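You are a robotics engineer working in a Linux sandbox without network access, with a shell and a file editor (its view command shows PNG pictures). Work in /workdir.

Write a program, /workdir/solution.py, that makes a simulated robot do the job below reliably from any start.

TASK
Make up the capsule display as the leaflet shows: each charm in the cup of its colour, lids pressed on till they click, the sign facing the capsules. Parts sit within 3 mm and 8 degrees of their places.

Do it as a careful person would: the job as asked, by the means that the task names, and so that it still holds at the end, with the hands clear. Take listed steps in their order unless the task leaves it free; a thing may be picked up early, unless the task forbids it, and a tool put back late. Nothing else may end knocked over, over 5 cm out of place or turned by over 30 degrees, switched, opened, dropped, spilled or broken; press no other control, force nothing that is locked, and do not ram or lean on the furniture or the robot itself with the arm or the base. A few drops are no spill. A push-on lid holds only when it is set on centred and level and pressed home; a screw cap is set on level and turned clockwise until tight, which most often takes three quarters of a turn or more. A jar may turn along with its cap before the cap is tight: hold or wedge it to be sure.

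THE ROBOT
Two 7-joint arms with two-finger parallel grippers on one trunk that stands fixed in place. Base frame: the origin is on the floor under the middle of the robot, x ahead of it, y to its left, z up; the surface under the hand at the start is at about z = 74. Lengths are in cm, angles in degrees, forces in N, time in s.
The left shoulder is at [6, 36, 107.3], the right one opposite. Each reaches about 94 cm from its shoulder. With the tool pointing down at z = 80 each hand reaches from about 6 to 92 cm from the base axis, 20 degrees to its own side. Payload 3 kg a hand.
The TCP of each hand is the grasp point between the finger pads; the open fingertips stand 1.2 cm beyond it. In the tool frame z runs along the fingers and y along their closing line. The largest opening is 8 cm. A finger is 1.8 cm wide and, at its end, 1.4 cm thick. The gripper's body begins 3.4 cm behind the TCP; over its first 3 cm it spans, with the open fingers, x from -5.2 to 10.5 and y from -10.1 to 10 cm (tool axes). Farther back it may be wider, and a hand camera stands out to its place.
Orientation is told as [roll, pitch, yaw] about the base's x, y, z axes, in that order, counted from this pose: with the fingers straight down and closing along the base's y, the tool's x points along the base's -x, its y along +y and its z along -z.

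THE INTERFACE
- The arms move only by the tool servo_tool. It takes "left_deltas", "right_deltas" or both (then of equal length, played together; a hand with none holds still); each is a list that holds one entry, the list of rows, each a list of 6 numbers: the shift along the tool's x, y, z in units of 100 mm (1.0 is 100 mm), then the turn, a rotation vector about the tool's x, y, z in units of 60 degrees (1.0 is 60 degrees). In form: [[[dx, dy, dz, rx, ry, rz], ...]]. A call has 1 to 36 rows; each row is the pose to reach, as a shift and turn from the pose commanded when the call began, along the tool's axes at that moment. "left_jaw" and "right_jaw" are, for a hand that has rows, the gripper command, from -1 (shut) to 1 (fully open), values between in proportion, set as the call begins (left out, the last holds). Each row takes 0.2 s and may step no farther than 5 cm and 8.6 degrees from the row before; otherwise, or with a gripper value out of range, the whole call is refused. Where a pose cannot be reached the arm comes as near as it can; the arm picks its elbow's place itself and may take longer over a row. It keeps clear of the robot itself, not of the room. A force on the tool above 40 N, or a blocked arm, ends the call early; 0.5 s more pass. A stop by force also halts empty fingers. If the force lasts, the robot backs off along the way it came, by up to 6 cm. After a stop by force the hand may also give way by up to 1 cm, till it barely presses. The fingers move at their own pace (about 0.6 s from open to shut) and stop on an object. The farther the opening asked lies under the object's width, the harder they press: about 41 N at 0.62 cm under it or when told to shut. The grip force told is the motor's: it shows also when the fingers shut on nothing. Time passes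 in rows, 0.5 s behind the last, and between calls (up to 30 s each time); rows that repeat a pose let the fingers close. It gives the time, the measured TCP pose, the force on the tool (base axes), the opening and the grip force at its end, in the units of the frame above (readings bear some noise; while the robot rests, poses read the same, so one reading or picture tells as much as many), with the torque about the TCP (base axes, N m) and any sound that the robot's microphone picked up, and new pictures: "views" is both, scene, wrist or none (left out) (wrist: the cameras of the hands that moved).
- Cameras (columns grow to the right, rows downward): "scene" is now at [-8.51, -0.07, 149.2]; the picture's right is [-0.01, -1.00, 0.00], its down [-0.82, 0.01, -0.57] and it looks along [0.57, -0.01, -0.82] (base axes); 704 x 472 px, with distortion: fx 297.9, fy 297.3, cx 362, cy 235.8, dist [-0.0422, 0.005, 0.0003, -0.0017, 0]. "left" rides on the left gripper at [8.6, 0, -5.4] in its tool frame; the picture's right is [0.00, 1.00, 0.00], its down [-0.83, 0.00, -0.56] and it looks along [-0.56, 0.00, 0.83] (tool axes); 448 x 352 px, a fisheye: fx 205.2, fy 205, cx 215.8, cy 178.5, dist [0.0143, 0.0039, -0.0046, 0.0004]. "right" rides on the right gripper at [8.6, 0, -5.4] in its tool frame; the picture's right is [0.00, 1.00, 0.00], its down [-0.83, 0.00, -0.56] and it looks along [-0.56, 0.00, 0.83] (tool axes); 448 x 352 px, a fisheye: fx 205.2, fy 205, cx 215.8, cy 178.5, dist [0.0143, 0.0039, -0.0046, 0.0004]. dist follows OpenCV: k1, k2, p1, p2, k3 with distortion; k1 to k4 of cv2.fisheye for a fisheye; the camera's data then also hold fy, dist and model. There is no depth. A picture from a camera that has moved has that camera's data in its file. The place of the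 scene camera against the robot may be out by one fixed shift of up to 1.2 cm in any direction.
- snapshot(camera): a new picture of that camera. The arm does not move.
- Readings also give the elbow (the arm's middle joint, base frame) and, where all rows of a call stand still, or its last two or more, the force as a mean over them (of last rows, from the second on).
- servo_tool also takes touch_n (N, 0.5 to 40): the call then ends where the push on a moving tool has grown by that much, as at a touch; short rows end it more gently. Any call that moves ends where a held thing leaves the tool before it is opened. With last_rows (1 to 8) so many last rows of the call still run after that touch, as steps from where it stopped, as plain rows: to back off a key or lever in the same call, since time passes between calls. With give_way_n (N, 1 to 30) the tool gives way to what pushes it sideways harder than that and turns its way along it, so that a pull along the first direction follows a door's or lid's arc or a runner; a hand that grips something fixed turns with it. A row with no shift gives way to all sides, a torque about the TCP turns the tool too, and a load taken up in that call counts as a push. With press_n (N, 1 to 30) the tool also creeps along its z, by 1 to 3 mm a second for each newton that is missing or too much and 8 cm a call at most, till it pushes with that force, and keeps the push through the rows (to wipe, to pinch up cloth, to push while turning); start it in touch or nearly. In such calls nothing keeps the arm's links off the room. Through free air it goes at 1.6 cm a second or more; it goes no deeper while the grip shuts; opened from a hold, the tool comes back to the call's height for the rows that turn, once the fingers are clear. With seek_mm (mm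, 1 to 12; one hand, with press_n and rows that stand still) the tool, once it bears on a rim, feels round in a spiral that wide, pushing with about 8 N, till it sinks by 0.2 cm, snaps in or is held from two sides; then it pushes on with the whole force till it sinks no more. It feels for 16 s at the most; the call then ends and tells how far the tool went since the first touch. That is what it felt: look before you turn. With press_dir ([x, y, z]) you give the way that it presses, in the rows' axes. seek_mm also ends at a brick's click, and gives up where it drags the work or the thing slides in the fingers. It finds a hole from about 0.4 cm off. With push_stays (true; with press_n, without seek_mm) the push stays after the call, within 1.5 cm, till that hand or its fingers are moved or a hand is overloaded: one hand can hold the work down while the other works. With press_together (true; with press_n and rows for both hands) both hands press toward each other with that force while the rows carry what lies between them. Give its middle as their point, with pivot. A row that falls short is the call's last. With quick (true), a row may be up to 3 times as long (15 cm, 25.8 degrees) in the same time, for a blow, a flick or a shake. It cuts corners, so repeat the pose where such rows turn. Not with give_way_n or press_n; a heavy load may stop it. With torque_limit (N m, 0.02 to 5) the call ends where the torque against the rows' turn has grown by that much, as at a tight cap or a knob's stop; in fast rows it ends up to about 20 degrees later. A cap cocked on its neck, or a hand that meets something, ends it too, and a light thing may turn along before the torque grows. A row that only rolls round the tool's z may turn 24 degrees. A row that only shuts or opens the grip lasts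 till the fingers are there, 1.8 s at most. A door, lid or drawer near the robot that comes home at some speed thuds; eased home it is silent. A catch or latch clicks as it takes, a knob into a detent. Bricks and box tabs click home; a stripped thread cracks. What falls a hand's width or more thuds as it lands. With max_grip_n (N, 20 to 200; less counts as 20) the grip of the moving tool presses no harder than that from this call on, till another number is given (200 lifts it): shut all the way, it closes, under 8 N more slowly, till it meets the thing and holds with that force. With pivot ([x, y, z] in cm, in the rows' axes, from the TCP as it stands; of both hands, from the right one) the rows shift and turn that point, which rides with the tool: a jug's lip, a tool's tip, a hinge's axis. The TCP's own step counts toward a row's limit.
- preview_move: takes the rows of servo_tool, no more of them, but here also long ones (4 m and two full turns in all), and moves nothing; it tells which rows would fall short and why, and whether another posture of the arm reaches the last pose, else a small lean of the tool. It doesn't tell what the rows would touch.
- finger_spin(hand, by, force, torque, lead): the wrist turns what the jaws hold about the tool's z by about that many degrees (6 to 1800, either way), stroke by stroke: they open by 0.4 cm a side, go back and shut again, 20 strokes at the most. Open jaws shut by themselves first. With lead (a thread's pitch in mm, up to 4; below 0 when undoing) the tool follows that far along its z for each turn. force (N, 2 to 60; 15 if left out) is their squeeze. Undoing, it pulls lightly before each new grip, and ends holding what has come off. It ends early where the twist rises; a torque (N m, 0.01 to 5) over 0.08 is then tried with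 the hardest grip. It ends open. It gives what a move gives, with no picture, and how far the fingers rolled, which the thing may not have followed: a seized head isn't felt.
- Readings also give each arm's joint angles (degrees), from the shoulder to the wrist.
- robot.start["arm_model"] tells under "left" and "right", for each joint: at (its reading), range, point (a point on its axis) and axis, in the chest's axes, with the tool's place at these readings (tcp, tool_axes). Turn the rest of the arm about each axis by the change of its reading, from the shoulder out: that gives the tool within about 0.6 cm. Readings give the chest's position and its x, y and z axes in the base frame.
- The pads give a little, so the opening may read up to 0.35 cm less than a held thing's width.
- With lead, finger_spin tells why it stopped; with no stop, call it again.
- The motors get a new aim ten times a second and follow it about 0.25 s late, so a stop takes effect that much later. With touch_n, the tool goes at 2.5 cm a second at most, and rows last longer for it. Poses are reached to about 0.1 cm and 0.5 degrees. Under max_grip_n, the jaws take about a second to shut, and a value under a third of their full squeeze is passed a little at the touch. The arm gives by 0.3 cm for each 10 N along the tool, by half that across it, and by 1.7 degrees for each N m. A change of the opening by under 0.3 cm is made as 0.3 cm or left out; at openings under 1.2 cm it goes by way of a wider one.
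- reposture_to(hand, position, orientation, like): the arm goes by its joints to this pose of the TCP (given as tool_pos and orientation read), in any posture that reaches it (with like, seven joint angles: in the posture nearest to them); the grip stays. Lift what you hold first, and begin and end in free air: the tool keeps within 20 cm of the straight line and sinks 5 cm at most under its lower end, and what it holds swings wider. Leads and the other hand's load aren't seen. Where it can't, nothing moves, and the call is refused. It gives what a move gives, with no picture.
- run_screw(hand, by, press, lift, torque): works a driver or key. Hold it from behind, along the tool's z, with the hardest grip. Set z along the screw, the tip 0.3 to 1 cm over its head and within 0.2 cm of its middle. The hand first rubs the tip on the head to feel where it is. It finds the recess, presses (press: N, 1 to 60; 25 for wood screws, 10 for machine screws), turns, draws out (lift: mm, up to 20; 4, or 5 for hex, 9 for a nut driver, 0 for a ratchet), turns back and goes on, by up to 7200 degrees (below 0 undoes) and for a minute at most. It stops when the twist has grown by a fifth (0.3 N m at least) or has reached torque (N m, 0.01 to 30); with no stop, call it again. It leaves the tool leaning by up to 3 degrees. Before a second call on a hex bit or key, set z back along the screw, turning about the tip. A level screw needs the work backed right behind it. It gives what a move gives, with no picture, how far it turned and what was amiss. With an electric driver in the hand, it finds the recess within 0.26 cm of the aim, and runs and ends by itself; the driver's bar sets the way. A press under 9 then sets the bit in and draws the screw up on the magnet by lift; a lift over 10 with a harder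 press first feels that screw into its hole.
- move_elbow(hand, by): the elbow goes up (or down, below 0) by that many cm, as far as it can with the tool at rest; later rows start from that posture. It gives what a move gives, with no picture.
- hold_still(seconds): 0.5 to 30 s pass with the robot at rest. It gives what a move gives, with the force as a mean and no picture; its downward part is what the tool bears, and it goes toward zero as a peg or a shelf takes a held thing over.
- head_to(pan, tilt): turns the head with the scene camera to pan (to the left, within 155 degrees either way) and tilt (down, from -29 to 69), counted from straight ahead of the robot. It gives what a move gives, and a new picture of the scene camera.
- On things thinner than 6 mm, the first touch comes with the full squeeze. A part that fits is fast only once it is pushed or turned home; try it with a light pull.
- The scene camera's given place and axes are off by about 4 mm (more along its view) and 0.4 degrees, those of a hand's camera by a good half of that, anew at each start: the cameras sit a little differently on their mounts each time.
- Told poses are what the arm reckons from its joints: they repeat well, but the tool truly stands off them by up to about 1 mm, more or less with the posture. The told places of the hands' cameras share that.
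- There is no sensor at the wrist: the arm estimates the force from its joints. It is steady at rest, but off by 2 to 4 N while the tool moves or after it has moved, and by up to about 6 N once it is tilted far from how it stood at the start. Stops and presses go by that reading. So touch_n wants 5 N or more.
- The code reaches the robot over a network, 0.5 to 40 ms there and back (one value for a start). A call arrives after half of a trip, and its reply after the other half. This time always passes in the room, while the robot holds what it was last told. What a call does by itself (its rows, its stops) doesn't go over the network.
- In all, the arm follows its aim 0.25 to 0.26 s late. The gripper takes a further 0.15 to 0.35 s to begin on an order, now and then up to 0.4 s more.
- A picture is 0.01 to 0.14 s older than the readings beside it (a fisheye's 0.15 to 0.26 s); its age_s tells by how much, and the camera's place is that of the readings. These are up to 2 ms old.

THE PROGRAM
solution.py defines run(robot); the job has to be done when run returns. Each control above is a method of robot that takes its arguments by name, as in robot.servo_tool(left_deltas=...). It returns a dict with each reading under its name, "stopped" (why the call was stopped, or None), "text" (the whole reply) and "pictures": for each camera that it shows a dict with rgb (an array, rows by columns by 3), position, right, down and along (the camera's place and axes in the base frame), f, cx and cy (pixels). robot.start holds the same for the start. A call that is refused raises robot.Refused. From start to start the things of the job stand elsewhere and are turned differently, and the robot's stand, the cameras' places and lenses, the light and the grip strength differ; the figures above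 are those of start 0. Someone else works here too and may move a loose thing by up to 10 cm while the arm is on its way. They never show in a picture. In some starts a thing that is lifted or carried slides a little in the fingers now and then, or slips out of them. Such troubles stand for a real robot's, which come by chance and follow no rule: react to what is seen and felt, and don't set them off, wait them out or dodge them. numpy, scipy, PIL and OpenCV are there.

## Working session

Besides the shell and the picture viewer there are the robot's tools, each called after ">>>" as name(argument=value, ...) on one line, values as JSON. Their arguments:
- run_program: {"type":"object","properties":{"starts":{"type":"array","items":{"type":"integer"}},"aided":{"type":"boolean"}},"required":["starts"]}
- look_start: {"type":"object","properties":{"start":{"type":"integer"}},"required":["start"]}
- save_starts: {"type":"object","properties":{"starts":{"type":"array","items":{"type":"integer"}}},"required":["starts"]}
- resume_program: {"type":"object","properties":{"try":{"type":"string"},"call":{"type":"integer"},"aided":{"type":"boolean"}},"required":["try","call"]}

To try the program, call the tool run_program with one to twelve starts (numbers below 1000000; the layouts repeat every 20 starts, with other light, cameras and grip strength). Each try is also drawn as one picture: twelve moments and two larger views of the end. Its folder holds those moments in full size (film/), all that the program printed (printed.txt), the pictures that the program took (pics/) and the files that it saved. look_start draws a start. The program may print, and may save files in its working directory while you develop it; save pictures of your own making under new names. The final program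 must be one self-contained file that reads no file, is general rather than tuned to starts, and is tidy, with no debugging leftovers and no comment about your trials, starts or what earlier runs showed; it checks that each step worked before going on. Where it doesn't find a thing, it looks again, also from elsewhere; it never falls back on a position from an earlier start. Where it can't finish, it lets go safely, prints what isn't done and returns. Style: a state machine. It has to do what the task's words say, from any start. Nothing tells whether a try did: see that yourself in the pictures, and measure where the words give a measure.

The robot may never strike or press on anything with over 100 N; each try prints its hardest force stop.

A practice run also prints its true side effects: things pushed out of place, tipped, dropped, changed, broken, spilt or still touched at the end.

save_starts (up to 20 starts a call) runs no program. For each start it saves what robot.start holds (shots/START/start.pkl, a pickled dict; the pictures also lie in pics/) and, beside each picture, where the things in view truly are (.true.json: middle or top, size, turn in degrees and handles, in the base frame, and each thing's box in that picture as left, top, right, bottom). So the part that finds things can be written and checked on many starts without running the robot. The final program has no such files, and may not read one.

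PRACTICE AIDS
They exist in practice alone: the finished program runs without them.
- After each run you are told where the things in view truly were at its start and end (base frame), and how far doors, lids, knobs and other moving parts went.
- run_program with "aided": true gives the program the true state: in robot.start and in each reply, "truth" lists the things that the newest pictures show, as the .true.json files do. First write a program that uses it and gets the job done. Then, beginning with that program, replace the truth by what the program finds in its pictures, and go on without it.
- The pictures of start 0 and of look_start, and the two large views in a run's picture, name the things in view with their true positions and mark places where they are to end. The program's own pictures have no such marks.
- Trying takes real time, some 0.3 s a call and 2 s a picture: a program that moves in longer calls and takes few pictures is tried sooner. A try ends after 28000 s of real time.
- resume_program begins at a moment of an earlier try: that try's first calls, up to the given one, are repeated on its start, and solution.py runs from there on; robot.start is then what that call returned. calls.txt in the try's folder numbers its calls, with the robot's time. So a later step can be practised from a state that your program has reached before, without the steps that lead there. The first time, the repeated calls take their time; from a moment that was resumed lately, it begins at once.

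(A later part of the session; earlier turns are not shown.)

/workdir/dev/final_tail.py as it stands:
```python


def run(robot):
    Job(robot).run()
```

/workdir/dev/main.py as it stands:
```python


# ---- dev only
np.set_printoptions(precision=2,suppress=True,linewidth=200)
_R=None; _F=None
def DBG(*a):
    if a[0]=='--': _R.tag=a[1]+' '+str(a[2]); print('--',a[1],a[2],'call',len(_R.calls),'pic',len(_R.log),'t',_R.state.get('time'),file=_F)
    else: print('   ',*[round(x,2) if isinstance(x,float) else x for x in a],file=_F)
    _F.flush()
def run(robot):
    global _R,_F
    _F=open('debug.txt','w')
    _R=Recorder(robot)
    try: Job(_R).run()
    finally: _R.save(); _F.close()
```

```bash
cd /workdir && sed -n '/^def rough_grips/,/^@dataclass/p;/^def staged_move/,/^def carrying_line/p' src/h_grips.py; cat dev/rp.py | head -50
```

```text
def rough_grips(part):
    """Grips good enough to take a part out of a tight place or to turn it over."""
    width, yaws = 2.4 if part.kind == "charm" else 4.7, range(0, 360, 90 if part.kind == "charm" else 10)
    if part.lie == "inverted":
        return [Grip(yaw, (0, 0), {"cup": 2.2, "lid": 3.25, "charm": 1.9}[part.kind], width) for yaw in yaws]
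    if part.lie == "tipped":
        return [Grip(yaw, (0, 0), 1.75 if part.kind == "charm" else 2.6, width, pitch=-20.0) for yaw in (90, 270)]
    height = {"cup": 2.7, "lid": 1.5, "charm": 1.75}[part.kind]
    grips = [Grip(yaw, (0, 0), height, width, 20.0, 0.3 + abs(pitch) / 60.0, pitch, 1.1)
             for pitch in (0, -15, 18, 36) for yaw in range(0, 360, 10)]
    return grips + sure_grips(part.kind, part.colour) * (part.lie == "upright")


@dataclass
def staged_move(bench, arms, part, colour, picks=None):
    """The best move to a free spot of the table; on the way it turns over a part that needs it."""
    prisms, seat = bench.prisms(without=part), bench.seat(part.kind, colour)
    picks = picks or [found for arm in arms for found in stances(arm, part.pose, rough_grips(part), prisms)]
    if not picks:
        return None
    pick = max(picks, key=lambda stance: stance.room + stance.merit)
    arm, grip, near = pick.arm, pick.grip, part.xy
    if part.lie == "inverted":
        arm, near = next(other for other in arms if other is not arm), MEETING[:2]
        grip = replace(grip, height=HAND_GAP + part.height - grip.height)
    elif part.lie == "tipped":
        grip = replace(grip, pitch=45.0, height=1.7)
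    spots = table_spots(bench, arm, 4.0)
    spots = spots[np.any([other.reaches(spots, 3.0) for other in arms if other.reaches(seat[:2])], 0)]
    free = np.min([p.distance(spots) / (8.0 if p.top < TABLE_Z + 3.0 else 13.0) for p in prisms], 0)
    cost = np.linalg.norm(spots - near, axis=1) / 150.0 + arm.strain(spots) / 2.0 - np.minimum(free, 1.0)
    moves = []
    for spot in spots[np.argsort(cost)[:6]]:
        for turn in range(-150, 181, 30):
            pose = standing(spot, TABLE_Z, part.yaw + turn)
            moves += [Move(pick, put, pose) for put in stances(arm, pose, [grip], prisms)]
    return max(moves, default=None, key=lambda move: move.put.room + move.merit
               - (part.kind == "charm") * abs(wrap(move.spot[5] - seat[5])) / 150.0)


def rolling_grips(spill):
    """Three grips that lay a cup on its side, tip its charm out low over the table, and stand it up again.

    Each is a list of the TCP's places and pitches, from the spot on the table and at zero yaw.
    """
    back, over = ROLL
    lay = [(0.0, 1.7, back), (0.0, 3.0, back), (0.0, 3.0, over), (0.0, 2.5, over)]
    tip = [(0.0, 2.4, back), (0.0, 2.9, back), (spill, 2.9, back), (spill, 2.9, 25.0), (spill, 6.0, 25.0),
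           (0.0, 6.0, back), (0.0, 2.4, back)]
    return [[((0.0, aside, waist) - 0.8 * tool_axes(0.0, pitch)[:, 2], pitch) for aside, waist, pitch in grip]
            for grip in (lay, tip, lay[::-1])]


def emptying_move(bench, arms, cup):
    """The best move that takes a cup from its well to a bare place where the hand can roll it over."""
    prisms, moves = bench.prisms(but=cup.colour), []
    relief, wrist = Relief(prisms, 1.5), -WRIST * tool_axes(0.0, ROLL[1])[:, 2]
    forearm = [wrist + raised(circle(radius, 3 * radius), 0.55 * radius - 5.0) for radius in (4, 8, 12, 16)]
    for arm, spill in product(arms, (-SPILL, SPILL)):
        picks = stances(arm, cup.pose, sure_grips("cup", cup.colour), prisms)
        shape = np.vstack(forearm + [tcp + hand_shape(5.6, pitch) for tcp, pitch in sum(rolling_grips(spill)[:2], [])])
        spots = table_spots(bench, arm, 6.0)
        spots = spots[np.abs(arm.span(spots) - 54.0) < 12.0]
        for twist in arm.sign * np.array(ROLL_TWISTS * bool(picks)):
            yaws = arm.bearing(spots) + twist
            spilt = spots + turned((0.0, spill), yaws)
            free = np.min([prism.distance(xy) for prism in prisms for xy in (spots, spilt)], 0)
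            clear = (relief.lowest(shape, spots, yaws) < TABLE_Z - 0.3) & bench.on_table(spilt, 8.0)
            for best in np.flatnonzero(clear)[np.argsort(free[clear])[-1:]]:
                pick = max(picks, key=lambda stance: stance.room + stance.merit - abs(stance.yaw - yaws[best]) / 500.0)
                put = Stance(arm, pick.grip, yaws[best], ROOM, min(free[best], 10.0) / 3.0)
                moves += [Move(pick, put, standing(spots[best], TABLE_Z), spill)] * bool(free[best] > 4.0)
    return max(moves, key=lambda move: move.merit, default=None)


def plan_move(bench, arms, part, colour, may_stage):
    direct = direct_move(bench, arms, part, colour) if part.lie == "upright" else None
    if part.kind == "sign" or (direct and direct.room > TIGHT * may_stage):
        return direct
    staged = staged_move(bench, arms, part, colour)
    return direct if direct and (not staged or direct.room > min(staged.room, max(staged.room - 0.3, 0.0))) else staged


def carrying_line(bench, arm, goal, radius):
from ds import *
import types
np.set_printoptions(precision=2,suppress=True,linewidth=200)
class Stop(BaseException): pass
class Replay:
    class Refused(Exception): pass
    def __init__(s,name,upto):
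        s.start,s.calls=pickle.load(open(f'/workdir/runs/{name}/calls.pkl','rb'))
        s.pics={}
        for l in pickle.load(open(f'/workdir/runs/{name}/log.pkl','rb')): s.pics.setdefault(l['call']-1,{})[l['cam']]=l['pic']
        s.k=0; s.upto=upto
    def __getattr__(s,name):
        def call(**kw):
            if s.k>=s.upto: raise Stop()
            n,k,r=s.calls[s.k]
            if n!=name: print('DIVERGED at',s.k,n,name); raise Stop()
            r=dict(r,pictures=s.pics.get(s.k,{})); s.k+=1
            return r
        return call
def replay(name,upto,own=True,loud=False):
    "run the solution of that try (or the present src) up to a call; gives module, job"
    m=S
    if own:
        m=types.ModuleType('own'); sys.modules['own']=m
        exec(compile(open(f'/workdir/runs/{name}/solution.py').read(),'own','exec'),m.__dict__)
    m.DBG=(lambda *a:print(*a)) if loud else (lambda *a:None)
    r=Replay(name,upto); job=m.Job(r)
    try: job.run()
    except Stop: pass
    return m,job
```

```bash
cd /workdir && ls && ls src dev && wc -l src/* && cat build.sh
```

```text
build.sh
dev
pics
runs
shots
solution.py
src
start0
survey.py
survey.txt
v
dev:
base.py
calls.py
cam.py
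cov.pkl
cups.pkl
ds.py
e031.txt
e035.txt
e1.py
e2.py
e3.py
e4.py
e5.py
e_drag.py
e_drop.py
e_empty.py
e_end.py
e_fault.py
e_flip.py
e_only.py
e_pour.py
e_press.py
e_pv.py
e_sign.py
e_slide.py
e_stuck.py
e_sweep.py
ed.py
ev.sh
final_035.py
final_tail.py
lint.py
main.py
meas.py
mk_cov.py
mont.py
mounts.pkl
pv.py
rec.py
rows.py
rp.py
score.py
show.py
sub.py
t_aim.py
t_blk.py
t_ch.py
t_ch2.py
t_cov.py
t_cov2.py
t_cov3.py
t_cov4.py
t_cramp.py
t_cup.py
t_cup2.py
t_cv.py
t_cv2.py
t_drag.py
t_dropdir.py
t_emp.py
t_emp2.py
t_end.py
t_err.py
t_face.py
t_false.py
t_fl.py
t_hand.py
t_hov.py
t_in.py
t_lid.py
t_lie.py
t_lu.py
t_mv.py
t_neck.py
t_neck2.py
t_neck3.py
t_nud.py
t_off.py
t_pr.py
t_replay.py
t_ring.py
t_roll.py
t_rolled.py
t_seq.py
t_sg.py
t_sg2.py
t_sg3.py
t_sg4.py
t_sg5.py
t_slip.py
t_spot.py
t_stray.py
t_thru.py
t_tight.py
t_tip.py
t_tmp.py
t_v.py
t_v2.py
t_w.py

src:
a_head.py
b_geom.py
c_view.py
d1_plan.py
d2_fit.py
d3_shapes.py
e_room.py
f_arm.py
g_bench.py
h_grips.py
i_job.py
    72 src/a_head.py
    48 src/b_geom.py
    95 src/c_view.py
   216 src/d1_plan.py
   140 src/d2_fit.py
    70 src/d3_shapes.py
    82 src/e_room.py
   194 src/f_arm.py
   259 src/g_bench.py
   209 src/h_grips.py
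   741 src/i_job.py
  2126 total
#!/bin/bash
cd /workdir
if [ "$1" = final ]; then cat src/*.py dev/final_tail.py | grep -v '#DBG' > solution.py; else cat src/*.py dev/rec.py dev/main.py $@ > solution.py; fi
python -c "import ast;ast.parse(open('solution.py').read())" && python -m pyflakes solution.py 2>/dev/null | head; wc -l solution.py
```

```bash
cd /workdir && cat src/i_job.py
```

```text
# ---------------------------------------------------------------------------- the job
STEPS = [(kind, colour) for kind in ("cup", "charm", "lid") for colour in COLOURS] + [("sign", "teal")]
PATIENCE = 24                  # setbacks in one step before the job is given up
UNREADABLE = (ValueError, IndexError, cv2.error)   # what comes of a picture that leaves nothing to measure


def step_name(step):
    return "survey" if step is None else "sign" if step[0] == "sign" else f"{step[0]} of the {step[1]} capsule"


class Job:
    """A state machine: each state is a method that does one thing, checks it and names the next state."""

    def __init__(self, robot):
        self.robot, self.bench = robot, Bench()
        readings = dict(robot.start)
        self.arms = [Arm(robot, side, readings) for side in HANDS]
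        self.head_mount = np.zeros(6)
        self.arm = self.step = self.part = self.move = None
        self.first_view = self.front_view = self.last_seen = self.doubted = self.target = self.miss = None
        self.block_checked = self.delivered = False
        self.flawed, self.searched = set(), set()
        self.cup_offsets = {}      # how each cup stands off the middle of its well
        self.others = None         # after a fall: where the parts like the fallen one lay before
        self.spilt = {}            # where charms were tipped out of their cups
        self.setbacks, self.stagings, self.nudges, self.liftings, self.emptyings = (Counter() for _ in range(5))
        self.fits = {"cup": self.seat_cup, "charm": self.drop_charm, "lid": self.set_lid, "sign": self.feel_sign}
        self.checks = {"cup": self.check_cup, "charm": self.check_charm, "lid": self.check_lid, "sign": self.check_sign}

    def run(self):
        state = self.survey
        while state:
            DBG('--', state.__name__, self.step)  #DBG
            try:
                state = state()
            except (Setback, self.robot.Refused, *UNREADABLE) as why:
                DBG('RAISED', why, __import__('traceback').format_exc() if isinstance(why, UNREADABLE) else '')  #DBG
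                print(f"Setback in {state.__name__} ({step_name(self.step)}): {str(why).split(';')[0]}")
                state = None if self.setbacks[self.step] > PATIENCE + 3 else self.recover
                self.setbacks[self.step] += 1
        missing = [step_name(step) for step in STEPS if step not in self.bench.placed or step in self.flawed]
        print("Not done: " + ", ".join(missing) if missing else "The display is made up.")

    def again(self, state):
        """Count a setback, and go on with this state unless there have been too many."""
        self.setbacks[self.step] += 1
        DBG('SETBACK', self.setbacks[self.step], state.__name__)  #DBG
        return state if self.setbacks[self.step] <= PATIENCE else self.finish

    # ------------------------------------------------------------------------ moving and looking
    def fly(self, xy, yaw, z, floor=CRUISE_Z, pitch=0.0, width=None):
        """Take the working hand to a pose, or as near above it as things allow."""
        arm = self.arm
        shape = np.vstack([hand_shape(w, p) for w, p in ((arm.width, arm.pitch), (width or arm.width, pitch))])
        if arm.grip:
            shape, pitch, width = np.vstack([shape, arm.grip.load(self.part)]), arm.pitch, None
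        relief = Relief(self.bench.prisms(), 1.5)
        z = max(z, float(relief.lowest(shape, xy, yaw)) + CLEAR)
        if arm.span(arm.pos[:2]) < CRAMPED - 3.0:   # so near its shoulder a hand cannot rise
            outward = arm.at_span(arm.pos[:2], CRAMPED - 2.0, CRAMPED)
            arm.travel([outward], arm.yaw, arm.pos[2], relief, shape, 0.0, 1.5, arm.pitch)
        arm.travel([xy], yaw, z, relief, shape, floor, 3.0, pitch, width=width)

    def use(self, arm):
        """Make this the working arm, with the other out of its way."""
        for self.arm in self.arms:
            home = self.arm.home
            if self.arm is not arm and np.linalg.norm(self.arm.pos - home) > 2.0:
                self.fly(home[:2], 0.0, home[2], floor=CRUISE_Z if self.bench.top else home[2], width=8.0)
                if self.arm.twisted:
                    self.arm.straighten()
        self.arm = arm

    def best_arm(self, *places):
        """The arm that best reaches these places, the first above all."""
        return min(self.arms, key=lambda arm: arm.strain(np.array(places)).sum() + 10.0 * ~arm.reaches(places[0])
                   + 0.3 * (arm is not self.arm))

    def head_view(self, pan=None):
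        self.use(None)
        reply = self.robot.snapshot(camera="scene") if pan is None else self.robot.head_to(pan=pan, tilt=52.0)
        return View(reply["pictures"]["scene"]).remount(self.head_mount)

    def look_down(self, xy, z, yaw=None, floor=CRUISE_Z):
        """A picture from straight above a place, at the yaw given or the handiest near it."""
        arm = self.arm
        yaws = (arm.yaw if yaw is None else yaw) + np.arange(-300, 301, 10.0)
        places = xy + LOOK_AHEAD * heading(yaws)
        within = arm.at_span(places, CRAMPED - 1.0, REACH[1])
        lowest = Relief(self.bench.prisms(), 1.5).lowest(hand_shape(8.0), within, yaws) + CLEAR
        cost = (np.maximum(lowest, z) + 3.0 * np.linalg.norm(places - within, axis=1) + np.abs(yaws - yaws[30]) / 30.0
                + 1000.0 * ~(arm.turns_to(within, yaws) & arm.reaches(within, -0.1)))
        self.fly(within[cost.argmin()], yaws[cost.argmin()], z, floor, width=8.0)
        return arm.look()

    def look_at_face(self, sign, ahead=7.0, lift=3.0):
        """A picture from before and above a sign at this pose."""
        return self.look_down(sign[:2] - ahead * heading(sign[5] + 90.0), CRUISE_Z + lift, wrap(sign[5] + 90.0))

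    def note(self, view):
        self.bench.note(view)
        if self.others is not None and view.tool is not None and self.step[0] != "sign":
            self.bench.note_stray(view, *self.step)

    def block_in(self, view, hidden=(), reaches=(10, 5, 2)):
        """Bring the block's pose up to date from a picture; tell whether it was found there."""
        bench = self.bench
        solid = block_solid([c for c in COLOURS if ("cup", c) not in bench.placed], STEPS[-1] not in bench.placed)
        others = bench.contents() + [part.prism() for part in bench.find(*STEPS[-1])]
        clear = view.without([prism.corners(0.1) for prism in others] + list(hidden))
        pose, quality = fit([clear], solid, bench.block, (0, 1, 5), reaches, damping=50.0)
        DBG('block', pose - bench.block, quality)  #DBG
        if quality > 0.6:
            bench.block = pose
        bench.block_lost = quality <= 0.6
        return not bench.block_lost

    # ------------------------------------------------------------------------ getting to know the table
    def survey(self):
        for pan in (None, 0.0, -25.0, 25.0):
            self.first_view = self.head_view(pan)
            found = spot_block(self.first_view)
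            if found:
                self.bench.block = standing(found[0], TABLE_Z, found[1])
                self.bench.note_table(self.first_view)
                return self.calibrate
        return self.finish

    def calibrate(self):
        """Learn how each camera sits on its hand from four views of the block, then the head's camera."""
        bench = self.bench
        for arm in self.arms:
            self.use(arm)
            across = wrap(2 * (bench.block[5] + 90.0)) / 2
            across += 0.0 if arm.turns_to(bench.block[:2], across, 25.0) else -math.copysign(60.0, across)
            back = across - 180.0 * arm.sign
            ends = placed(grid((-8.0, 8.0), [0.0], 0.0), bench.block)[:, :2]
            ends = ends[np.argsort(np.linalg.norm(ends - arm.pos[:2], axis=1))]
            views = [self.look_down(end - 2.5 * heading(yaw), CRUISE_Z + lift, yaw)
                     for end, yaw, lift in zip(ends[[0, 1, 1, 0]], (across, across, back, back), (6, 0, 0, 0))]
            rough = fit(views, block_solid((), False), bench.block, (0, 1, 5), (28, 16, 8))[0]
            mounts = np.zeros((2, 6))
            fits = [fit(views, block_solid(), rough + (0, 0, 0, 0, 0, flip), (0, 1, 5), (8, 5, 3, 2), mount)
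                    for flip, mount in zip((0, 180), mounts)]
            best = int(fits[1][1] > fits[0][1])
            DBG('calib', fits, mounts[best])  #DBG
            if fits[best][1] < 0.8:
                return self.again(self.survey)
            bench.block, arm.mount = fits[best][0], mounts[best]
            if arm is self.arms[0]:
                fit([self.first_view], block_solid(), bench.block, (), (6, 3, 2), self.head_mount)
                bench.note_table(self.first_view)
            for view in views:
                bench.note(view.remount(arm.mount))
        return self.choose

    def find_block(self):
        """The block is not where it was: look for it from higher up, or else with the head."""
        bench, holder = self.bench, next((arm for arm in self.arms if arm.holding), None)
        self.use(holder or self.best_arm(bench.block[:2]))
        if self.block_in(self.look_down(bench.block[:2], CRUISE_Z + 6.0), reaches=(24, 12, 5, 2)):
            self.block_checked = holder is not None
            return self.carry if holder else self.choose
        found = spot_block(self.head_view())
        if found:
            bench.block = standing(found[0], TABLE_Z, bench.block[5] + wrap(2 * (found[1] - bench.block[5])) / 2)
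        self.arm = holder
        return self.again(self.find_block)

    # ------------------------------------------------------------------------ fetching a part
    def choose(self):
        if self.bench.block_lost:
            return self.find_block
        self.step = next((step for step in STEPS if step not in self.bench.placed), None)
        if self.step is None:
            return self.finish
        if self.step in self.spilt:
            self.last_seen, self.others = self.spilt.pop(self.step), []
        return self.locate

    def candidate(self):
        """The loose part to go for: the one nearest to where it was last seen, or else the likeliest."""
        parts = self.bench.find(*self.step)
        if self.last_seen is not None:
            parts.sort(key=lambda part: np.linalg.norm(part.xy - self.last_seen))
        others = self.others or []
        return next((part for part in parts if all(np.linalg.norm(part.xy - xy) > 1.5 for xy in others)), None)

    def locate(self):
        bench, guess = self.bench, self.candidate()
        if guess is None:
            return self.search
        if self.arm and self.arm.twisted:
            self.use(None)
        self.use(self.best_arm(guess.xy, bench.seat(*self.step)[:2]))
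        if guess.kind == "sign":
            view = self.front_view = self.look_at_face(guess.pose)
        else:
            view = self.look_down(guess.xy, CRUISE_Z + guess.z - TABLE_Z)
        self.last_seen = guess.xy
        self.note(view)
        self.part = self.candidate()
        if self.part is None or np.linalg.norm(self.part.xy - guess.xy) > 3.5:
            return self.again(self.locate)
        if not examine(view, self.part, self.others is not None):
            bench.loose.remove(self.part)
            return self.again(self.locate)
        bench.confirm(self.part)
        return self.plan

    def search(self):
        """Look for the part where it was last seen, then with the head, then all over the table."""
        bench = self.bench
        sweep = [bench.block[:2] + (x, y) for x, ys in ((-16, (-32, -11, 11, 32)), (6, (32, 11, -11, -32))) for y in ys]
        for place in [self.last_seen] * (self.last_seen is not None) + [None] + sweep:
            if place is None:
                self.note(self.head_view())
            else:
                self.use(self.best_arm(place))
                self.note(self.look_down(place, CRUISE_Z + 4.0))
            if self.candidate():
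                return self.again(self.locate)
        self.searched.add(self.step)
        if self.step[0] == "charm" and self.others is not None:
            return self.check
        return self.finish

    def plan(self):
        self.move = plan_move(self.bench, self.arms, self.part, self.step[1], not self.stagings[self.step])
        if self.move is None:
            return self.finish
        DBG('move', self.part.lie, self.move.pick.arm.side, self.move.pick.grip, self.move.pick.yaw, self.move.pick.room, self.move.put.yaw, self.move.put.room, self.move.spot)  #DBG
        near = [sign for sign in self.bench.find(*STEPS[-1]) if np.linalg.norm(sign.xy - self.part.xy) < 17.0]
        return self.gauge_sign if self.move.pick.room < TIGHT and any(sign.doubt for sign in near) else self.approach

    def gauge_sign(self):
        """Measure the sign closely, to learn how much room it really leaves."""
        sign = self.bench.find(*STEPS[-1])[0]
        self.use(self.best_arm(sign.xy))
        if not examine(self.look_at_face(sign.pose), sign, False):
            return self.approach
        self.bench.rest = Prism(sign.xy, TABLE_Z + REST_H, sign.yaw, REST_HALF, 0.2)
        return self.plan

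    def approach(self):
        """Measure the part closely with the hand that is to take it, and hover over it."""
        part, pick, planned = self.part, self.move.pick, replace(self.part)
        low = part.z + 6.5
        floor = low if pick.arm is self.arm else CRUISE_Z
        self.use(pick.arm)
        if part.kind != "sign":
            view = self.look_down(part.xy, low, pick.yaw, floor)
            if (not examine(view, part, self.others is not None) or part.lie != planned.lie
                    or np.linalg.norm(part.xy - planned.xy) > 0.6):
                self.note(view)
                return self.again(self.locate)
            if part.kind != "charm" or part.lie == "askew" or abs(wrap(part.yaw - planned.yaw)) > 15.0:
                part.yaw = planned.yaw
        above = part.prism().top + TIP + 1.5
        yaw = pick.yaw + wrap(part.yaw - planned.yaw)
        self.fly(pick.grip.tcp(part.pose)[:2], yaw, above, above, pick.grip.pitch, 8.0)
        view = self.arm.look()
        if part.kind == "sign":
            pose, quality = fit([self.front_view, view], SIGN, part.pose, (0, 1, 5), (6, 3, 2))
            part.xy, part.yaw = pose[:2], pose[5]
            there = quality > 0.55
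            DBG('sign', pose, quality)  #DBG
        else:
            there = part.lie != "upright" or still_there(view, part)
        if not there and (self.doubted is None or np.linalg.norm(part.xy - self.doubted) > 0.3):
            self.doubted = part.xy
            self.note(view)
            return self.again(self.locate)
        pick.yaw += wrap(part.yaw - planned.yaw)
        return self.take

    def take(self):
        return self.bring() if self.grasp() else self.again(self.locate)

    def grasp(self):
        """Sink round the part and shut the fingers; tell whether they hold it."""
< truncated lines 284-457 >
...ings[colour] += 1
        seat = bench.seat(*self.step)
        self.part = Part("lid", None, seat[:2] + self.cup_offsets[colour], z=seat[2] + 0.1)
        picks = stances(self.arm, self.part.pose, sure_grips(*self.step), bench.prisms(but=colour))
        self.move = staged_move(bench, self.arms, self.part, colour, picks)
        if self.move is None:
            return self.finish
        self.fly(self.part.xy, self.move.pick.yaw, TABLE_Z + 9.0, TABLE_Z + 9.0, width=8.0)
        return self.carry if self.grasp() else self.again(self.check_lid)

    def feel_sign(self):
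        """Stand the sign on the block beside its slot, to feel how far its foot is below the hand."""
        arm = self.arm
        self.target[:2] += self.target[:2] - arm.pos[:2]
        beside = self.target + raised(0.8 * heading(self.bench.block[5] + 90.0), BLOCK_Z - SLOT_Z)
        arm.go(raised(beside[:2], arm.aim[0][2]))
        arm.go(beside - (0, 0, 0.3), step=0.3, touch_n=6.0)
        arm.stay(5, press_n=7.0)
        DBG('probe', arm.pos - beside, arm.reading('force'), sign_offset(arm.look(), arm.pos[2] - BLOCK_Z), arm.offset)  #DBG
        return self.regrip_sign if self.part.slid or abs(arm.pos[2] - beside[2]) > 0.35 else self.slot_sign

    def regrip_sign(self):
        """Let a sign that has slid in the fingers settle level on the block, and take it afresh."""
        arm = self.arm
        arm.stay(8, press_n=9.0)
        arm.stay(6, width=1.4)
        for above in (0.6, 0.0):
            arm.go(raised(arm.aim[0][:2], BLOCK_Z + arm.grip.height + above), step=0.5, hold=1, touch_n=7.0)
        arm.stay(8, width=0.0, max_grip_n=arm.grip.force)
        if not arm.holding:
            raise Setback("the sign is gone from the hand")
        self.part.slid, arm.offset = False, sign_offset(arm.look(), arm.pos[2] - BLOCK_Z)
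        DBG('regripped', arm.pos[2] - BLOCK_Z, arm.width, arm.offset)  #DBG
        arm.shift((0, 0, 1.3), step=0.5, hold=1)
        return self.again(self.line_up)

    def slot_sign(self):
        """Set one corner of the sign into the slot, slide it to the slot's end and level it."""
        arm = self.arm
        axes = tool_axes(self.bench.block[5] + arm.grip.yaw)
        corner = np.array([SIGN_HALF[0] - arm.offset, 0.0, arm.pos[2] - BLOCK_Z])
        end = self.target + axes @ corner

        def pose(inset, depth, lean):
            leant = axes @ spin([0, -lean, 0])
            return raised(end[:2] - inset * axes[:2, 0], BLOCK_Z - depth) - leant @ corner, leant

        arm.shift((0, 0, 0.8))
        arm.go(*pose(0.8, -0.6, 7.0), turn=3.0, hold=1)
        if arm.go(*pose(0.8, 0.65, 7.0), step=0.2, hold=1, touch_n=6.0) and arm.pos[2] > pose(0.8, 0.3, 7.0)[0][2]:
            DBG('corner', arm.pos - pose(0.8, 0.0, 7.0)[0], arm.reading('force'))  #DBG
            arm.stay(8, press_n=8.0, seek_mm=3)
            DBG('seek', arm.pos - pose(0.8, 0.0, 7.0)[0], arm.reading('force'), arm.readings['stopped'])  #DBG
            end += axes[:, 1] * ((arm.pos - pose(0.8, 0.0, 7.0)[0]) @ axes[:, 1])
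        seated = SLOT_Z + corner[2] + 0.25
        if seated < arm.pos[2] < pose(0.8, 0.25, 7.0)[0][2]:
            arm.follow([pose(0.8, 0.65, 7.0), pose(-0.25, 0.65, 6.0)], step=0.2, hold=1)
            levelling = [pose(-0.25, 0.65, lean) for lean in range(5, -1, -1)]
            arm.follow(levelling + [pose(-0.1, 0.85, 0.0), pose(0.0, 1.2, 0.0)], step=0.2, hold=1, touch_n=8.0)
            arm.stay(6, press_n=9.0)
        DBG('sign down', arm.pos - pose(0.0, BLOCK_Z - SLOT_Z, 0.0)[0], arm.reading('force'))  #DBG
        if arm.pos[2] > seated:
            arm.go(arm.aim[0] + (0, 0, 2.5), axes, step=0.5, turn=3.0, hold=1)
            self.part.slid = True
            return self.again(self.line_up)
        arm.grip, self.delivered = None, True
        return self.leave_sign

    def leave_sign(self):
        """Draw the fingers off the sign barely open, so that it stays upright in its wide slot."""
        self.arm.stay(8, width=SIGN_GAP)
        DBG('gap', self.arm.width, self.arm.reading('force'))  #DBG
        self.arm.look()  #DBG
        self.arm.shift((0, 0, 5.0), step=0.5, hold=1)
        return self.check_sign

    # ------------------------------------------------------------------------ checking and putting right
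    def check(self):
        self.use(self.best_arm(self.bench.seat(*self.step)[:2]))
        return self.checks[self.step[0]]

    def look_into(self):
        """A picture from above the capsule in work."""
        bench, kind, colour = self.bench, *self.step
        self.last_seen = bench.seat(kind, colour)[:2]
        view = self.look_down(self.last_seen, TABLE_Z + 9.0, floor=TABLE_Z + 9.0)
        self.block_in(view, [Part("cup", colour, self.last_seen, z=WELL_Z).prism().corners(0.2)])
        return view

    def done(self, well=True):
        self.bench.placed.add(self.step)
        self.flawed = self.flawed - {self.step} if well else self.flawed | {self.step}
        self.last_seen = self.others = None
        self.delivered = False
        for arm in self.arms:
            arm.heard = ""
        return self.choose

    def astray(self):
        """The part is not in its place: look for it from there."""
        self.delivered = False
        self.lose(self.bench.seat(*self.step)[:2])
        return self.again(self.search)

    def check_cup(self):
        view = self.look_into()
        seat = self.bench.seat(*self.step)
        pose, quality = fit([view], MOUTH, seat, (0, 1, 2), (8, 4, 2))
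        DBG('cup in', pose - seat, quality)  #DBG
        return self.done() if quality > 0.7 and np.abs(pose - seat).max() < 0.3 else self.astray()

    def check_charm(self):
        """Measure the charm in its cup. One that is not flat there, nor to be found elsewhere, stands on edge."""
        colour, view = self.step[1], self.look_into()
        seat = self.bench.seat(*self.step)
        cup = fit([view], MOUTH, self.bench.seat("cup", colour), (0, 1), (8, 4, 2))[0]
        pose, quality = measure_charm(view, colour, cup[:2], seat[2])
        self.cup_offsets[colour], sides = (cup - seat)[:2], EYELETS.get(colour, (1,))[0]
        self.miss = (cup - pose)[:2], wrap(sides * (seat[5] - pose[5])) / sides
        DBG('charm in', (cup - seat)[:2], *self.miss, quality, face_lie(view, colour, pose))  #DBG
        if quality < 0.5:
            if self.step not in self.searched:
                return self.astray()
            self.miss = -heap_in(view, cup), 0.0
        off = max(np.linalg.norm(self.miss[0]) / NUDGE[0], abs(self.miss[1]) / NUDGE[1])
        upright, may_empty = face_lie(view, colour, pose) == "upright", self.emptyings[colour] < 3
        if off > 1.0 and (upright or not may_empty) and self.nudges[colour] < 8 + 3 * self.liftings[colour]:
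            return self.nudge_charm
        well = upright and off < 2.5
        return self.empty_cup if may_empty and not well else self.done(well)

    def empty_cup(self):
        """The fingers cannot take a charm that lies wrongly out of its cup: take the cup, to tip it out."""
        bench, colour = self.bench, self.step[1]
        self.emptyings[colour] += 1
        self.part = Part("cup", colour, bench.seat(*self.step)[:2] + self.cup_offsets[colour], z=WELL_Z)
        self.move = emptying_move(bench, self.arms, self.part)
        if self.move is None:
            return self.done(False)
        self.spilt[self.step], self.nudges[colour] = self.part.xy, 0
        self.searched.discard(self.step)
        self.use(self.move.pick.arm)
        self.fly(self.part.xy, self.move.pick.yaw, TABLE_Z + 9.0, width=8.0)
        DBG('emptying', self.arm.side, self.move.pick.yaw, self.move.put.yaw, self.move.spot, self.move.spill, self.move.put.merit)  #DBG
        bench.placed -= {self.step, ("cup", colour)}
        self.step, self.delivered = ("cup", colour), True
        return self.carry if self.grasp() else self.again(self.check_cup)

    def roll_cup(self):
        """Empty the cup that stands between the fingers. However it ends up, it is looked at afresh."""
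        arm, put, spill = self.arm, self.move.put, self.move.spill
        spot, upright, self.move.spill = standing(self.move.spot, TABLE_Z, put.yaw), arm.aim, 0.0
        spilt = self.spilt["charm", self.step[1]] = placed(np.array([0.0, spill, 0.0]), spot)[:2]
        self.bench.loose.append(Part("charm", self.step[1], spilt, doubt=1.5))
        arm.stay(5, width=put.grip.width + 0.7)
        for grip in rolling_grips(spill):
            poses = [(placed(tcp, spot), tool_axes(put.yaw, pitch)) for tcp, pitch in grip]
            arm.look()  #DBG
            arm.go(*poses[0], turn=6.0, hold=1)
            arm.stay(8, width=0.0)
            DBG('rolling', arm.pos - poses[0][0], arm.width, arm.reading('force'))  #DBG
            held = arm.width > put.grip.width - 0.6
            if held:
                arm.follow(poses[1:], step=1.0, turn=5.0, hold=1)
                DBG('rolled', arm.pos - poses[-1][0], arm.width, arm.reading('force'), arm.reading('joint angles'))  #DBG
            arm.stay(5, width=put.grip.width + 0.7)
            if not held:
                break
        arm.go(*upright, turn=6.0)

    def nudge_charm(self):
        """Press one fingertip on the charm in its cup and slide it to the middle."""
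        arm, bench, (shift, turn) = self.arm, self.bench, self.miss
        self.nudges[self.step[1]] += 1
        seat, turn = bench.seat(*self.step), float(np.clip(turn, -50.0, 50.0))
        top = seat[2] + CHARMS[self.step[1]].top + TIP
        prisms, shape = bench.prisms(but=self.step[1]), hand_shape(8.0)

        def tcp(xy, yaw, side):
            return xy - turned((0.0, side * 4.7), yaw)

        def merit(way):
            yaws = way[0] + np.array([0.0, turn])
            places = tcp(seat[:2], yaws, way[1])
            return (room_left(prisms, shape, places, yaws, top).min() - abs(way[0] - arm.yaw) / 200.0
                    - 10.0 * np.any(~arm.turns_to(places, yaws) | ~arm.reaches(places)))

        yaw, side = max(((yaw, side) for yaw in arm.yaw + np.arange(-180, 181, 15) for side in (1, -1)), key=merit)
        begin, stroke = seat[:2] + self.cup_offsets[self.step[1]] - 0.6 * shift, 1.1 * shift + 0.04 * unit(shift)
        self.fly(tcp(begin, yaw, side), yaw, top + 2.0, floor=TABLE_Z + 7.0, width=8.0)
        arm.go(raised(tcp(begin, yaw, side), top - 0.3), step=0.3, touch_n=5.0)
        DBG('nudge', yaw, side, arm.pos[2] - top, arm.reading('force'))  #DBG
        shares = np.r_[0, 0, 0, np.linspace(0, 1, 12)]
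        yaws = yaw + shares * turn
        places = raised(tcp(begin + np.outer(shares, stroke), yaws, side), arm.aim[0][2])
        arm.follow(zip(places, map(tool_axes, yaws)), hold=1, press_n=5.0)
        arm.shift((0, 0, 3.0), step=0.6, hold=1)
        return self.check_charm

    def check_lid(self):
        """See through the lid whether it sits on the cup's neck, and whether the charm has kept its place."""
        colour, view, clicked = self.step[1], self.look_into(), "snap" in self.arm.heard
        seat = self.bench.seat("charm", colour)
        cup, quality = fit([view], NECKS[colour], self.bench.seat("cup", colour), (0, 1), (5, 3, 2))
        if quality < 0.6 and not clicked:
            return self.astray()
        self.cup_offsets[colour] = (cup - seat)[:2]
        charm = covered_charm(view, colour, seat)
        off_cup, off_place = np.linalg.norm([(charm - cup)[:2], (charm - seat)[:2]], axis=1)
        askew = abs(charm[5] - seat[5])
        DBG('lid on', clicked, quality, self.cup_offsets[colour], (charm - (cup + seat) / 2)[:2], off_cup, off_place, charm[5] - seat[5])  #DBG
        if not clicked:
            worth_it = self.liftings[colour] < 3 and ("charm", colour) not in self.flawed
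            return self.lift_lid if worth_it and (off_cup > SHAKEN[0] or askew > SHAKEN[1]) else self.press_lid
        if off_place > OFF_PLACE and self.nudges[self.step] < 3:
            self.miss = (seat - (cup + charm) / 2)[:2], 0.0
            return self.nudge_capsule
        if max(off_cup, off_place) > TOLERANCE[0] or askew > TOLERANCE[1]:
            self.flawed.add(("charm", colour))
        return self.done()

    def check_sign(self):
        bench = self.bench
        bench.placed.add(self.step)
        view = self.look_at_face(bench.seat(*self.step), 8.0, 4.0)
        self.block_in(view, reaches=(16, 8, 4, 2))
        seat = bench.seat(*self.step)
        pose, quality = fit([view], SIGN, seat, (0, 1, 3), (12, 6, 3, 2))
        DBG('sign in', pose - seat, quality)  #DBG
        if quality < 0.4:
            bench.placed.remove(self.step)
            return self.astray()
        in_slot = np.linalg.norm(pose[:2] - seat[:2]) < 0.8
        if in_slot and abs(pose[3]) > SIGN_LEAN and self.nudges[self.step[1]] < 3:
            return self.right_sign
        return self.done(in_slot and faces_front(view, pose))

    def right_sign(self):
        """Bring the fingers round a sign that leans in its slot."""
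        arm, seat = self.arm, self.bench.seat(*self.step)
        self.nudges[self.step[1]] += 1
        grips = stances(arm, seat, sure_grips(*self.step), self.bench.contents())
        if grips:
            best = max(grips, key=lambda stance: stance.merit)
            tcp = best.grip.tcp(seat)
            self.fly(tcp[:2], best.yaw, tcp[2], width=2.5)
            arm.sink(tcp)
        return self.leave_sign if grips else self.check_sign

    def recover(self):
        """After a move that went wrong: go on with what the hand still holds, or look for what it has lost."""
        arm = self.arm = next((hand for hand in self.arms if hand.grip), self.arm)
        if arm is None:
            return self.again(self.survey)
        place, stuck = arm.pos[:2], arm.stuck
        if any(hand.rolled for hand in self.arms):
            self.part_hands()
        with suppress(Setback):
            arm.shift((0, 0, np.clip(CRUISE_Z - arm.pos[2], 0.0, 3.0)), hold=3)
        if stuck:
            arm.unwind()
        if self.step is None:
            return self.again(self.survey)
        if arm.holding:
            return self.again(self.find_block if self.bench.block_lost else self.bring())
        if arm.grip:
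            arm.grip = None
            self.lose(place)
            if np.linalg.norm(place - self.bench.seat(*self.step)[:2]) < 5.0:
                return self.again(self.checks[self.step[0]])
            return self.again(self.search)
        if self.delivered:
            return self.again(self.checks[self.step[0]])
        self.note(self.head_view())
        return self.again(self.choose)

    def finish(self):
        """Put back what the hand still holds, and take both hands away."""
        arm = self.arm
        if arm and arm.holding:
            tcp = arm.grip.tcp(self.part.pose)
            self.fly(tcp[:2], self.move.pick.yaw, tcp[2])
            arm.go(tcp, step=0.5, hold=1, touch_n=6.0)
            self.release(arm.width + 1.1)
        self.use(None)
```

```bash
cd /workdir && sed -n 280,460p src/i_job.py
```

```text
        return self.bring() if self.grasp() else self.again(self.locate)

    def grasp(self):
        """Sink round the part and shut the fingers; tell whether they hold it."""
        arm, part, pick, grip = self.arm, self.part, self.move.pick, self.move.pick.grip
        tcp, axes = grip.tcp(part.pose), tool_axes(pick.yaw, grip.pitch)
        arm.go(raised(tcp[:2], arm.aim[0][2]), axes, hold=3, width=grip.width + grip.play)
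        if pick.room > TIGHT:
            arm.go(raised(tcp[:2], min(arm.aim[0][2], part.prism().top + TIP + 1.0)), step=3.0)
        if arm.go(tcp, step=0.5, hold=1, touch_n=7.0) and part.lie != "askew":
            arm.snags.append((tcp[:2], pick.yaw, grip.pitch))
        else:
            arm.stay(8, width=0.0, max_grip_n=grip.force)
            DBG('gripped', arm.pos - tcp, arm.width, arm.reading('finger_force'))  #DBG
            if 0.5 * grip.width < arm.width < grip.width + 0.4:
                self.bench.take_off(part)
                arm.grip, arm.offset, self.delivered = grip, (arm.pos - tcp) @ arm.axes[:, 0], False
                arm.look()  #DBG
                return True
        self.release(grip.width + grip.play)
        return False

    # ------------------------------------------------------------------------ bringing it
    def bring(self):
        return self.carry if self.move.put.arm is self.arm else self.hand_over

    def carry(self):
        """Bring the part low over the table, so that it falls little if it slips."""
        arm, part, put, bench = self.arm, self.part, self.move.put, self.bench
        xy = put.grip.tcp(bench.seat(*self.step) if self.move.spot is None else self.move.spot)[:2]
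        line = carrying_line(bench, arm, xy, part.radius)
        if part.kind == "sign":   # it may slide in the fingers: look at it once lifted, and again short of the block
            beside = min(np.sum(bench.block_prism().distance(np.array(line)) > part.radius), len(line) - 1)
            for leg, yaw in [([arm.aim[0][:2]], arm.yaw), (line[:beside], put.yaw)][:2 if beside else 0]:
                self.convey(leg, yaw)
                part.slid |= abs(sign_offset(arm.look(), arm.grip.height) - arm.offset) > 0.35
                DBG('porch', sign_offset(arm.look(), arm.grip.height), arm.offset)  #DBG
            line = line[beside:]
        self.convey(line, put.yaw)
        return self.line_up if self.move.spot is None else self.set_down

    def convey(self, line, yaw):
        arm = self.arm
        shape = np.vstack([hand_shape(arm.width, arm.grip.pitch), arm.grip.load(self.part)])
        relief = Relief(self.bench.prisms(), 0.9)
        z = float(relief.lowest(shape, line[-1], yaw)) + CLEAR
        arm.travel(line, yaw, z, relief, shape, 0.0, 1.5, arm.grip.pitch)
        DBG('carried', z, arm.width)  #DBG
        if not arm.holding:
            raise Setback("the part is gone from the hand")

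    def hand_over(self):
        """Turn an inverted part over: the hands meet level, and the other takes it by its far side."""
        giver, taker, grip = self.arm, self.move.put.arm, self.move.put.grip
        for self.arm, back in ((giver, 0.0), (taker, 24.0)):
            place, axes = self.arm.facing(back)
            self.fly(place[:2], 45.0 * self.arm.sign, place[2], place[2], width=grip.width + 1.6)
            self.arm.go(place, axes, turn=6.0, hold=1)
        taker.go(*taker.facing(HAND_GAP + 4.0), step=3.0, hold=1)
        taker.go(*taker.facing(HAND_GAP), step=0.5, hold=1, touch_n=8.0)
        taker.stay(8, width=0.0, max_grip_n=grip.force)
        DBG('taken', taker.pos - giver.pos, taker.width, giver.width, taker.reading('force'))  #DBG
        if not 0.5 * grip.width < taker.width < grip.width + 0.4:
            taker.stay(5, width=grip.width + 1.6)
            raise Setback("the other hand missed the part")
        self.arm, giver.grip, taker.grip, self.part.lie = taker, None, grip, "upright"
        giver.stay(5, width=giver.width + 1.6)
        self.part_hands()
        return self.carry

    def part_hands(self):
        """Draw the empty hand back from the meeting and point both hands down again."""
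        for arm in sorted(self.arms, key=lambda arm: arm.grip is not None):
            if arm.rolled:
                backs = [max(abs(arm.pos[1] - MEETING[1]), back) for back in ((0.0,) if arm.grip else (4.0, 24.0))]
                arm.follow([arm.facing(back) for back in backs] + [arm.facing(backs[-1], 0.0)], step=3.0, turn=6.0)
        self.use(self.arm)

    def release(self, width):
        self.arm.grip = None
        self.arm.stay(5, width=width)
        self.arm.shift((0, 0, 4.0), step=1.0, hold=1)

    def set_down(self):
        """Stand the part on the table, leant over if that is to tip it onto its next side."""
        arm, part, put = self.arm, self.part, self.move.put
        tcp = put.grip.tcp(self.move.spot)
        if put.grip.pitch != arm.grip.pitch:
            arm.shift((0, 0, 1.0))
            arm.go(arm.aim[0], tool_axes(put.yaw, put.grip.pitch), turn=6.0)
        arm.go(tcp - (0, 0, 0.05), step=0.5, hold=1, touch_n=6.0)
        DBG('set down', arm.pos - tcp)  #DBG
        if self.move.spill:
            self.roll_cup()
        self.release(arm.width + 1.1)
        self.stagings[self.step] += 1
        self.lose(tcp[:2])
        self.bench.loose.append(Part(part.kind, part.colour, self.move.spot[:2], doubt=1.0))
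        if part.kind == "lid" and part.lie == "upright" and self.liftings[self.step[1]]:
            self.step, self.delivered = ("charm", self.step[1]), True
            return self.check
        return self.again(self.locate)

    def lose(self, xy):
        """The part has left the hand about here, and may lie any way up."""
        self.last_seen, self.others = xy, [part.xy for part in self.bench.find(*self.step)]

    # ------------------------------------------------------------------------ fitting it
    def line_up(self):
        """Look at the block again, and bring the held part right above its place."""
        arm, part, grip, bench = self.arm, self.part, self.move.put.grip, self.bench
        if not self.block_checked:
            load, before = arm.grip.load(part), bench.seat(*self.step)
            load = np.vstack([load, raised(load[:, :2], part.height - arm.grip.height)])
            held = arm.pos + load @ spin([0, 0, arm.yaw]).T
            if not self.block_in(arm.look(), [held]) or np.any(np.abs(bench.seat(*self.step) - before) > BLOCK_DRIFT):
                return self.again(self.find_block)
        self.block_checked = False
        seat = bench.seat(*self.step)
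        seat[:2] += self.cup_offsets[self.step[1]] if part.kind == "lid" else 0.0
        axes = tool_axes(seat[5] + grip.yaw)
        self.target = grip.tcp(seat) + arm.offset * axes[:, 0]
        arm.go(raised(self.target[:2], arm.aim[0][2] - 0.2), axes, hold=1)
        return self.fits[part.kind]

    def let_go(self, play):
        DBG('down', self.arm.pos - self.target, self.arm.readings['stopped'] is not None, self.arm.reading('force'))  #DBG
        self.delivered = True
        self.release(self.arm.width + play)
        return self.checks[self.step[0]]

    def seat_cup(self):
        self.arm.sink(self.target + (0, 0, 0.05))
        return self.let_go(1.0)

    def drop_charm(self):
        """The fingers do not fit into the cup: they let the charm go at its rim."""
        self.arm.sink(raised(self.target[:2], CUP_TOP + TIP + 0.1))
        return self.let_go(0.45)

    def set_lid(self):
        """Let the lid go at the cup's rim, to centre itself: a held one would shove the cup and shake the charm."""
        self.arm.sink(self.target + (0, 0, 0.42))
        return self.let_go(1.0)

    def touch_lid(self):
        """Set the shut fingers on the lid; tell whether it lies as low as a level one."""
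        arm, xy = self.arm, self.bench.seat(*self.step)[:2] + self.cup_offsets[self.step[1]]
        top = SEAT_Z["lid"] + LID_H + SHUT_TIP
        self.fly(xy, arm.yaw, top + 1.4, top + 1.4, width=0.0)
        arm.sink(raised(xy, top - 0.6))
        DBG('lid touched', arm.pos - raised(xy, top), arm.reading('force'), arm.width)  #DBG
        return abs(arm.pos[2] - top) < 0.4

    def press_lid(self):
        """Press the lid home, harder each time till it clicks."""
        arm = self.arm
        if self.touch_lid():
            inward = raised(-heading(arm.bearing(arm.pos[:2])), 0.0)
            for force, more in zip(LID_PRESSES, np.diff(LID_PRESSES, prepend=4.0)):
                if "snap" not in arm.heard:
                    arm.shift(GIVE * more * inward, step=0.04, hold=4, press_n=force)
                    DBG('press', force, arm.pos, arm.reading('force'), arm.heard)  #DBG
        arm.shift((0, 0, 2.0), step=0.5, hold=1)
        return self.check_lid if "snap" in arm.heard else self.again(self.lift_lid)

    def nudge_capsule(self):
        """Slide a closed capsule within the play of its well, so that its charm comes nearer to its place."""
        self.nudges[self.step] += 1
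        if self.touch_lid():
            self.arm.shift(raised(self.miss[0] + 0.08 * unit(self.miss[0]), 0.0), step=0.03, hold=2, press_n=5.0)
        self.arm.shift((0, 0, 2.0), step=0.5, hold=1)
        return self.check_lid

    def lift_lid(self):
        """Take a lid that has not clicked off its cup again."""
        bench, colour = self.bench, self.step[1]
        self.liftings[colour] += 1
        seat = bench.seat(*self.step)
        self.part = Part("lid", None, seat[:2] + self.cup_offsets[colour], z=seat[2] + 0.1)
        picks = stances(self.arm, self.part.pose, sure_grips(*self.step), bench.prisms(but=colour))
```

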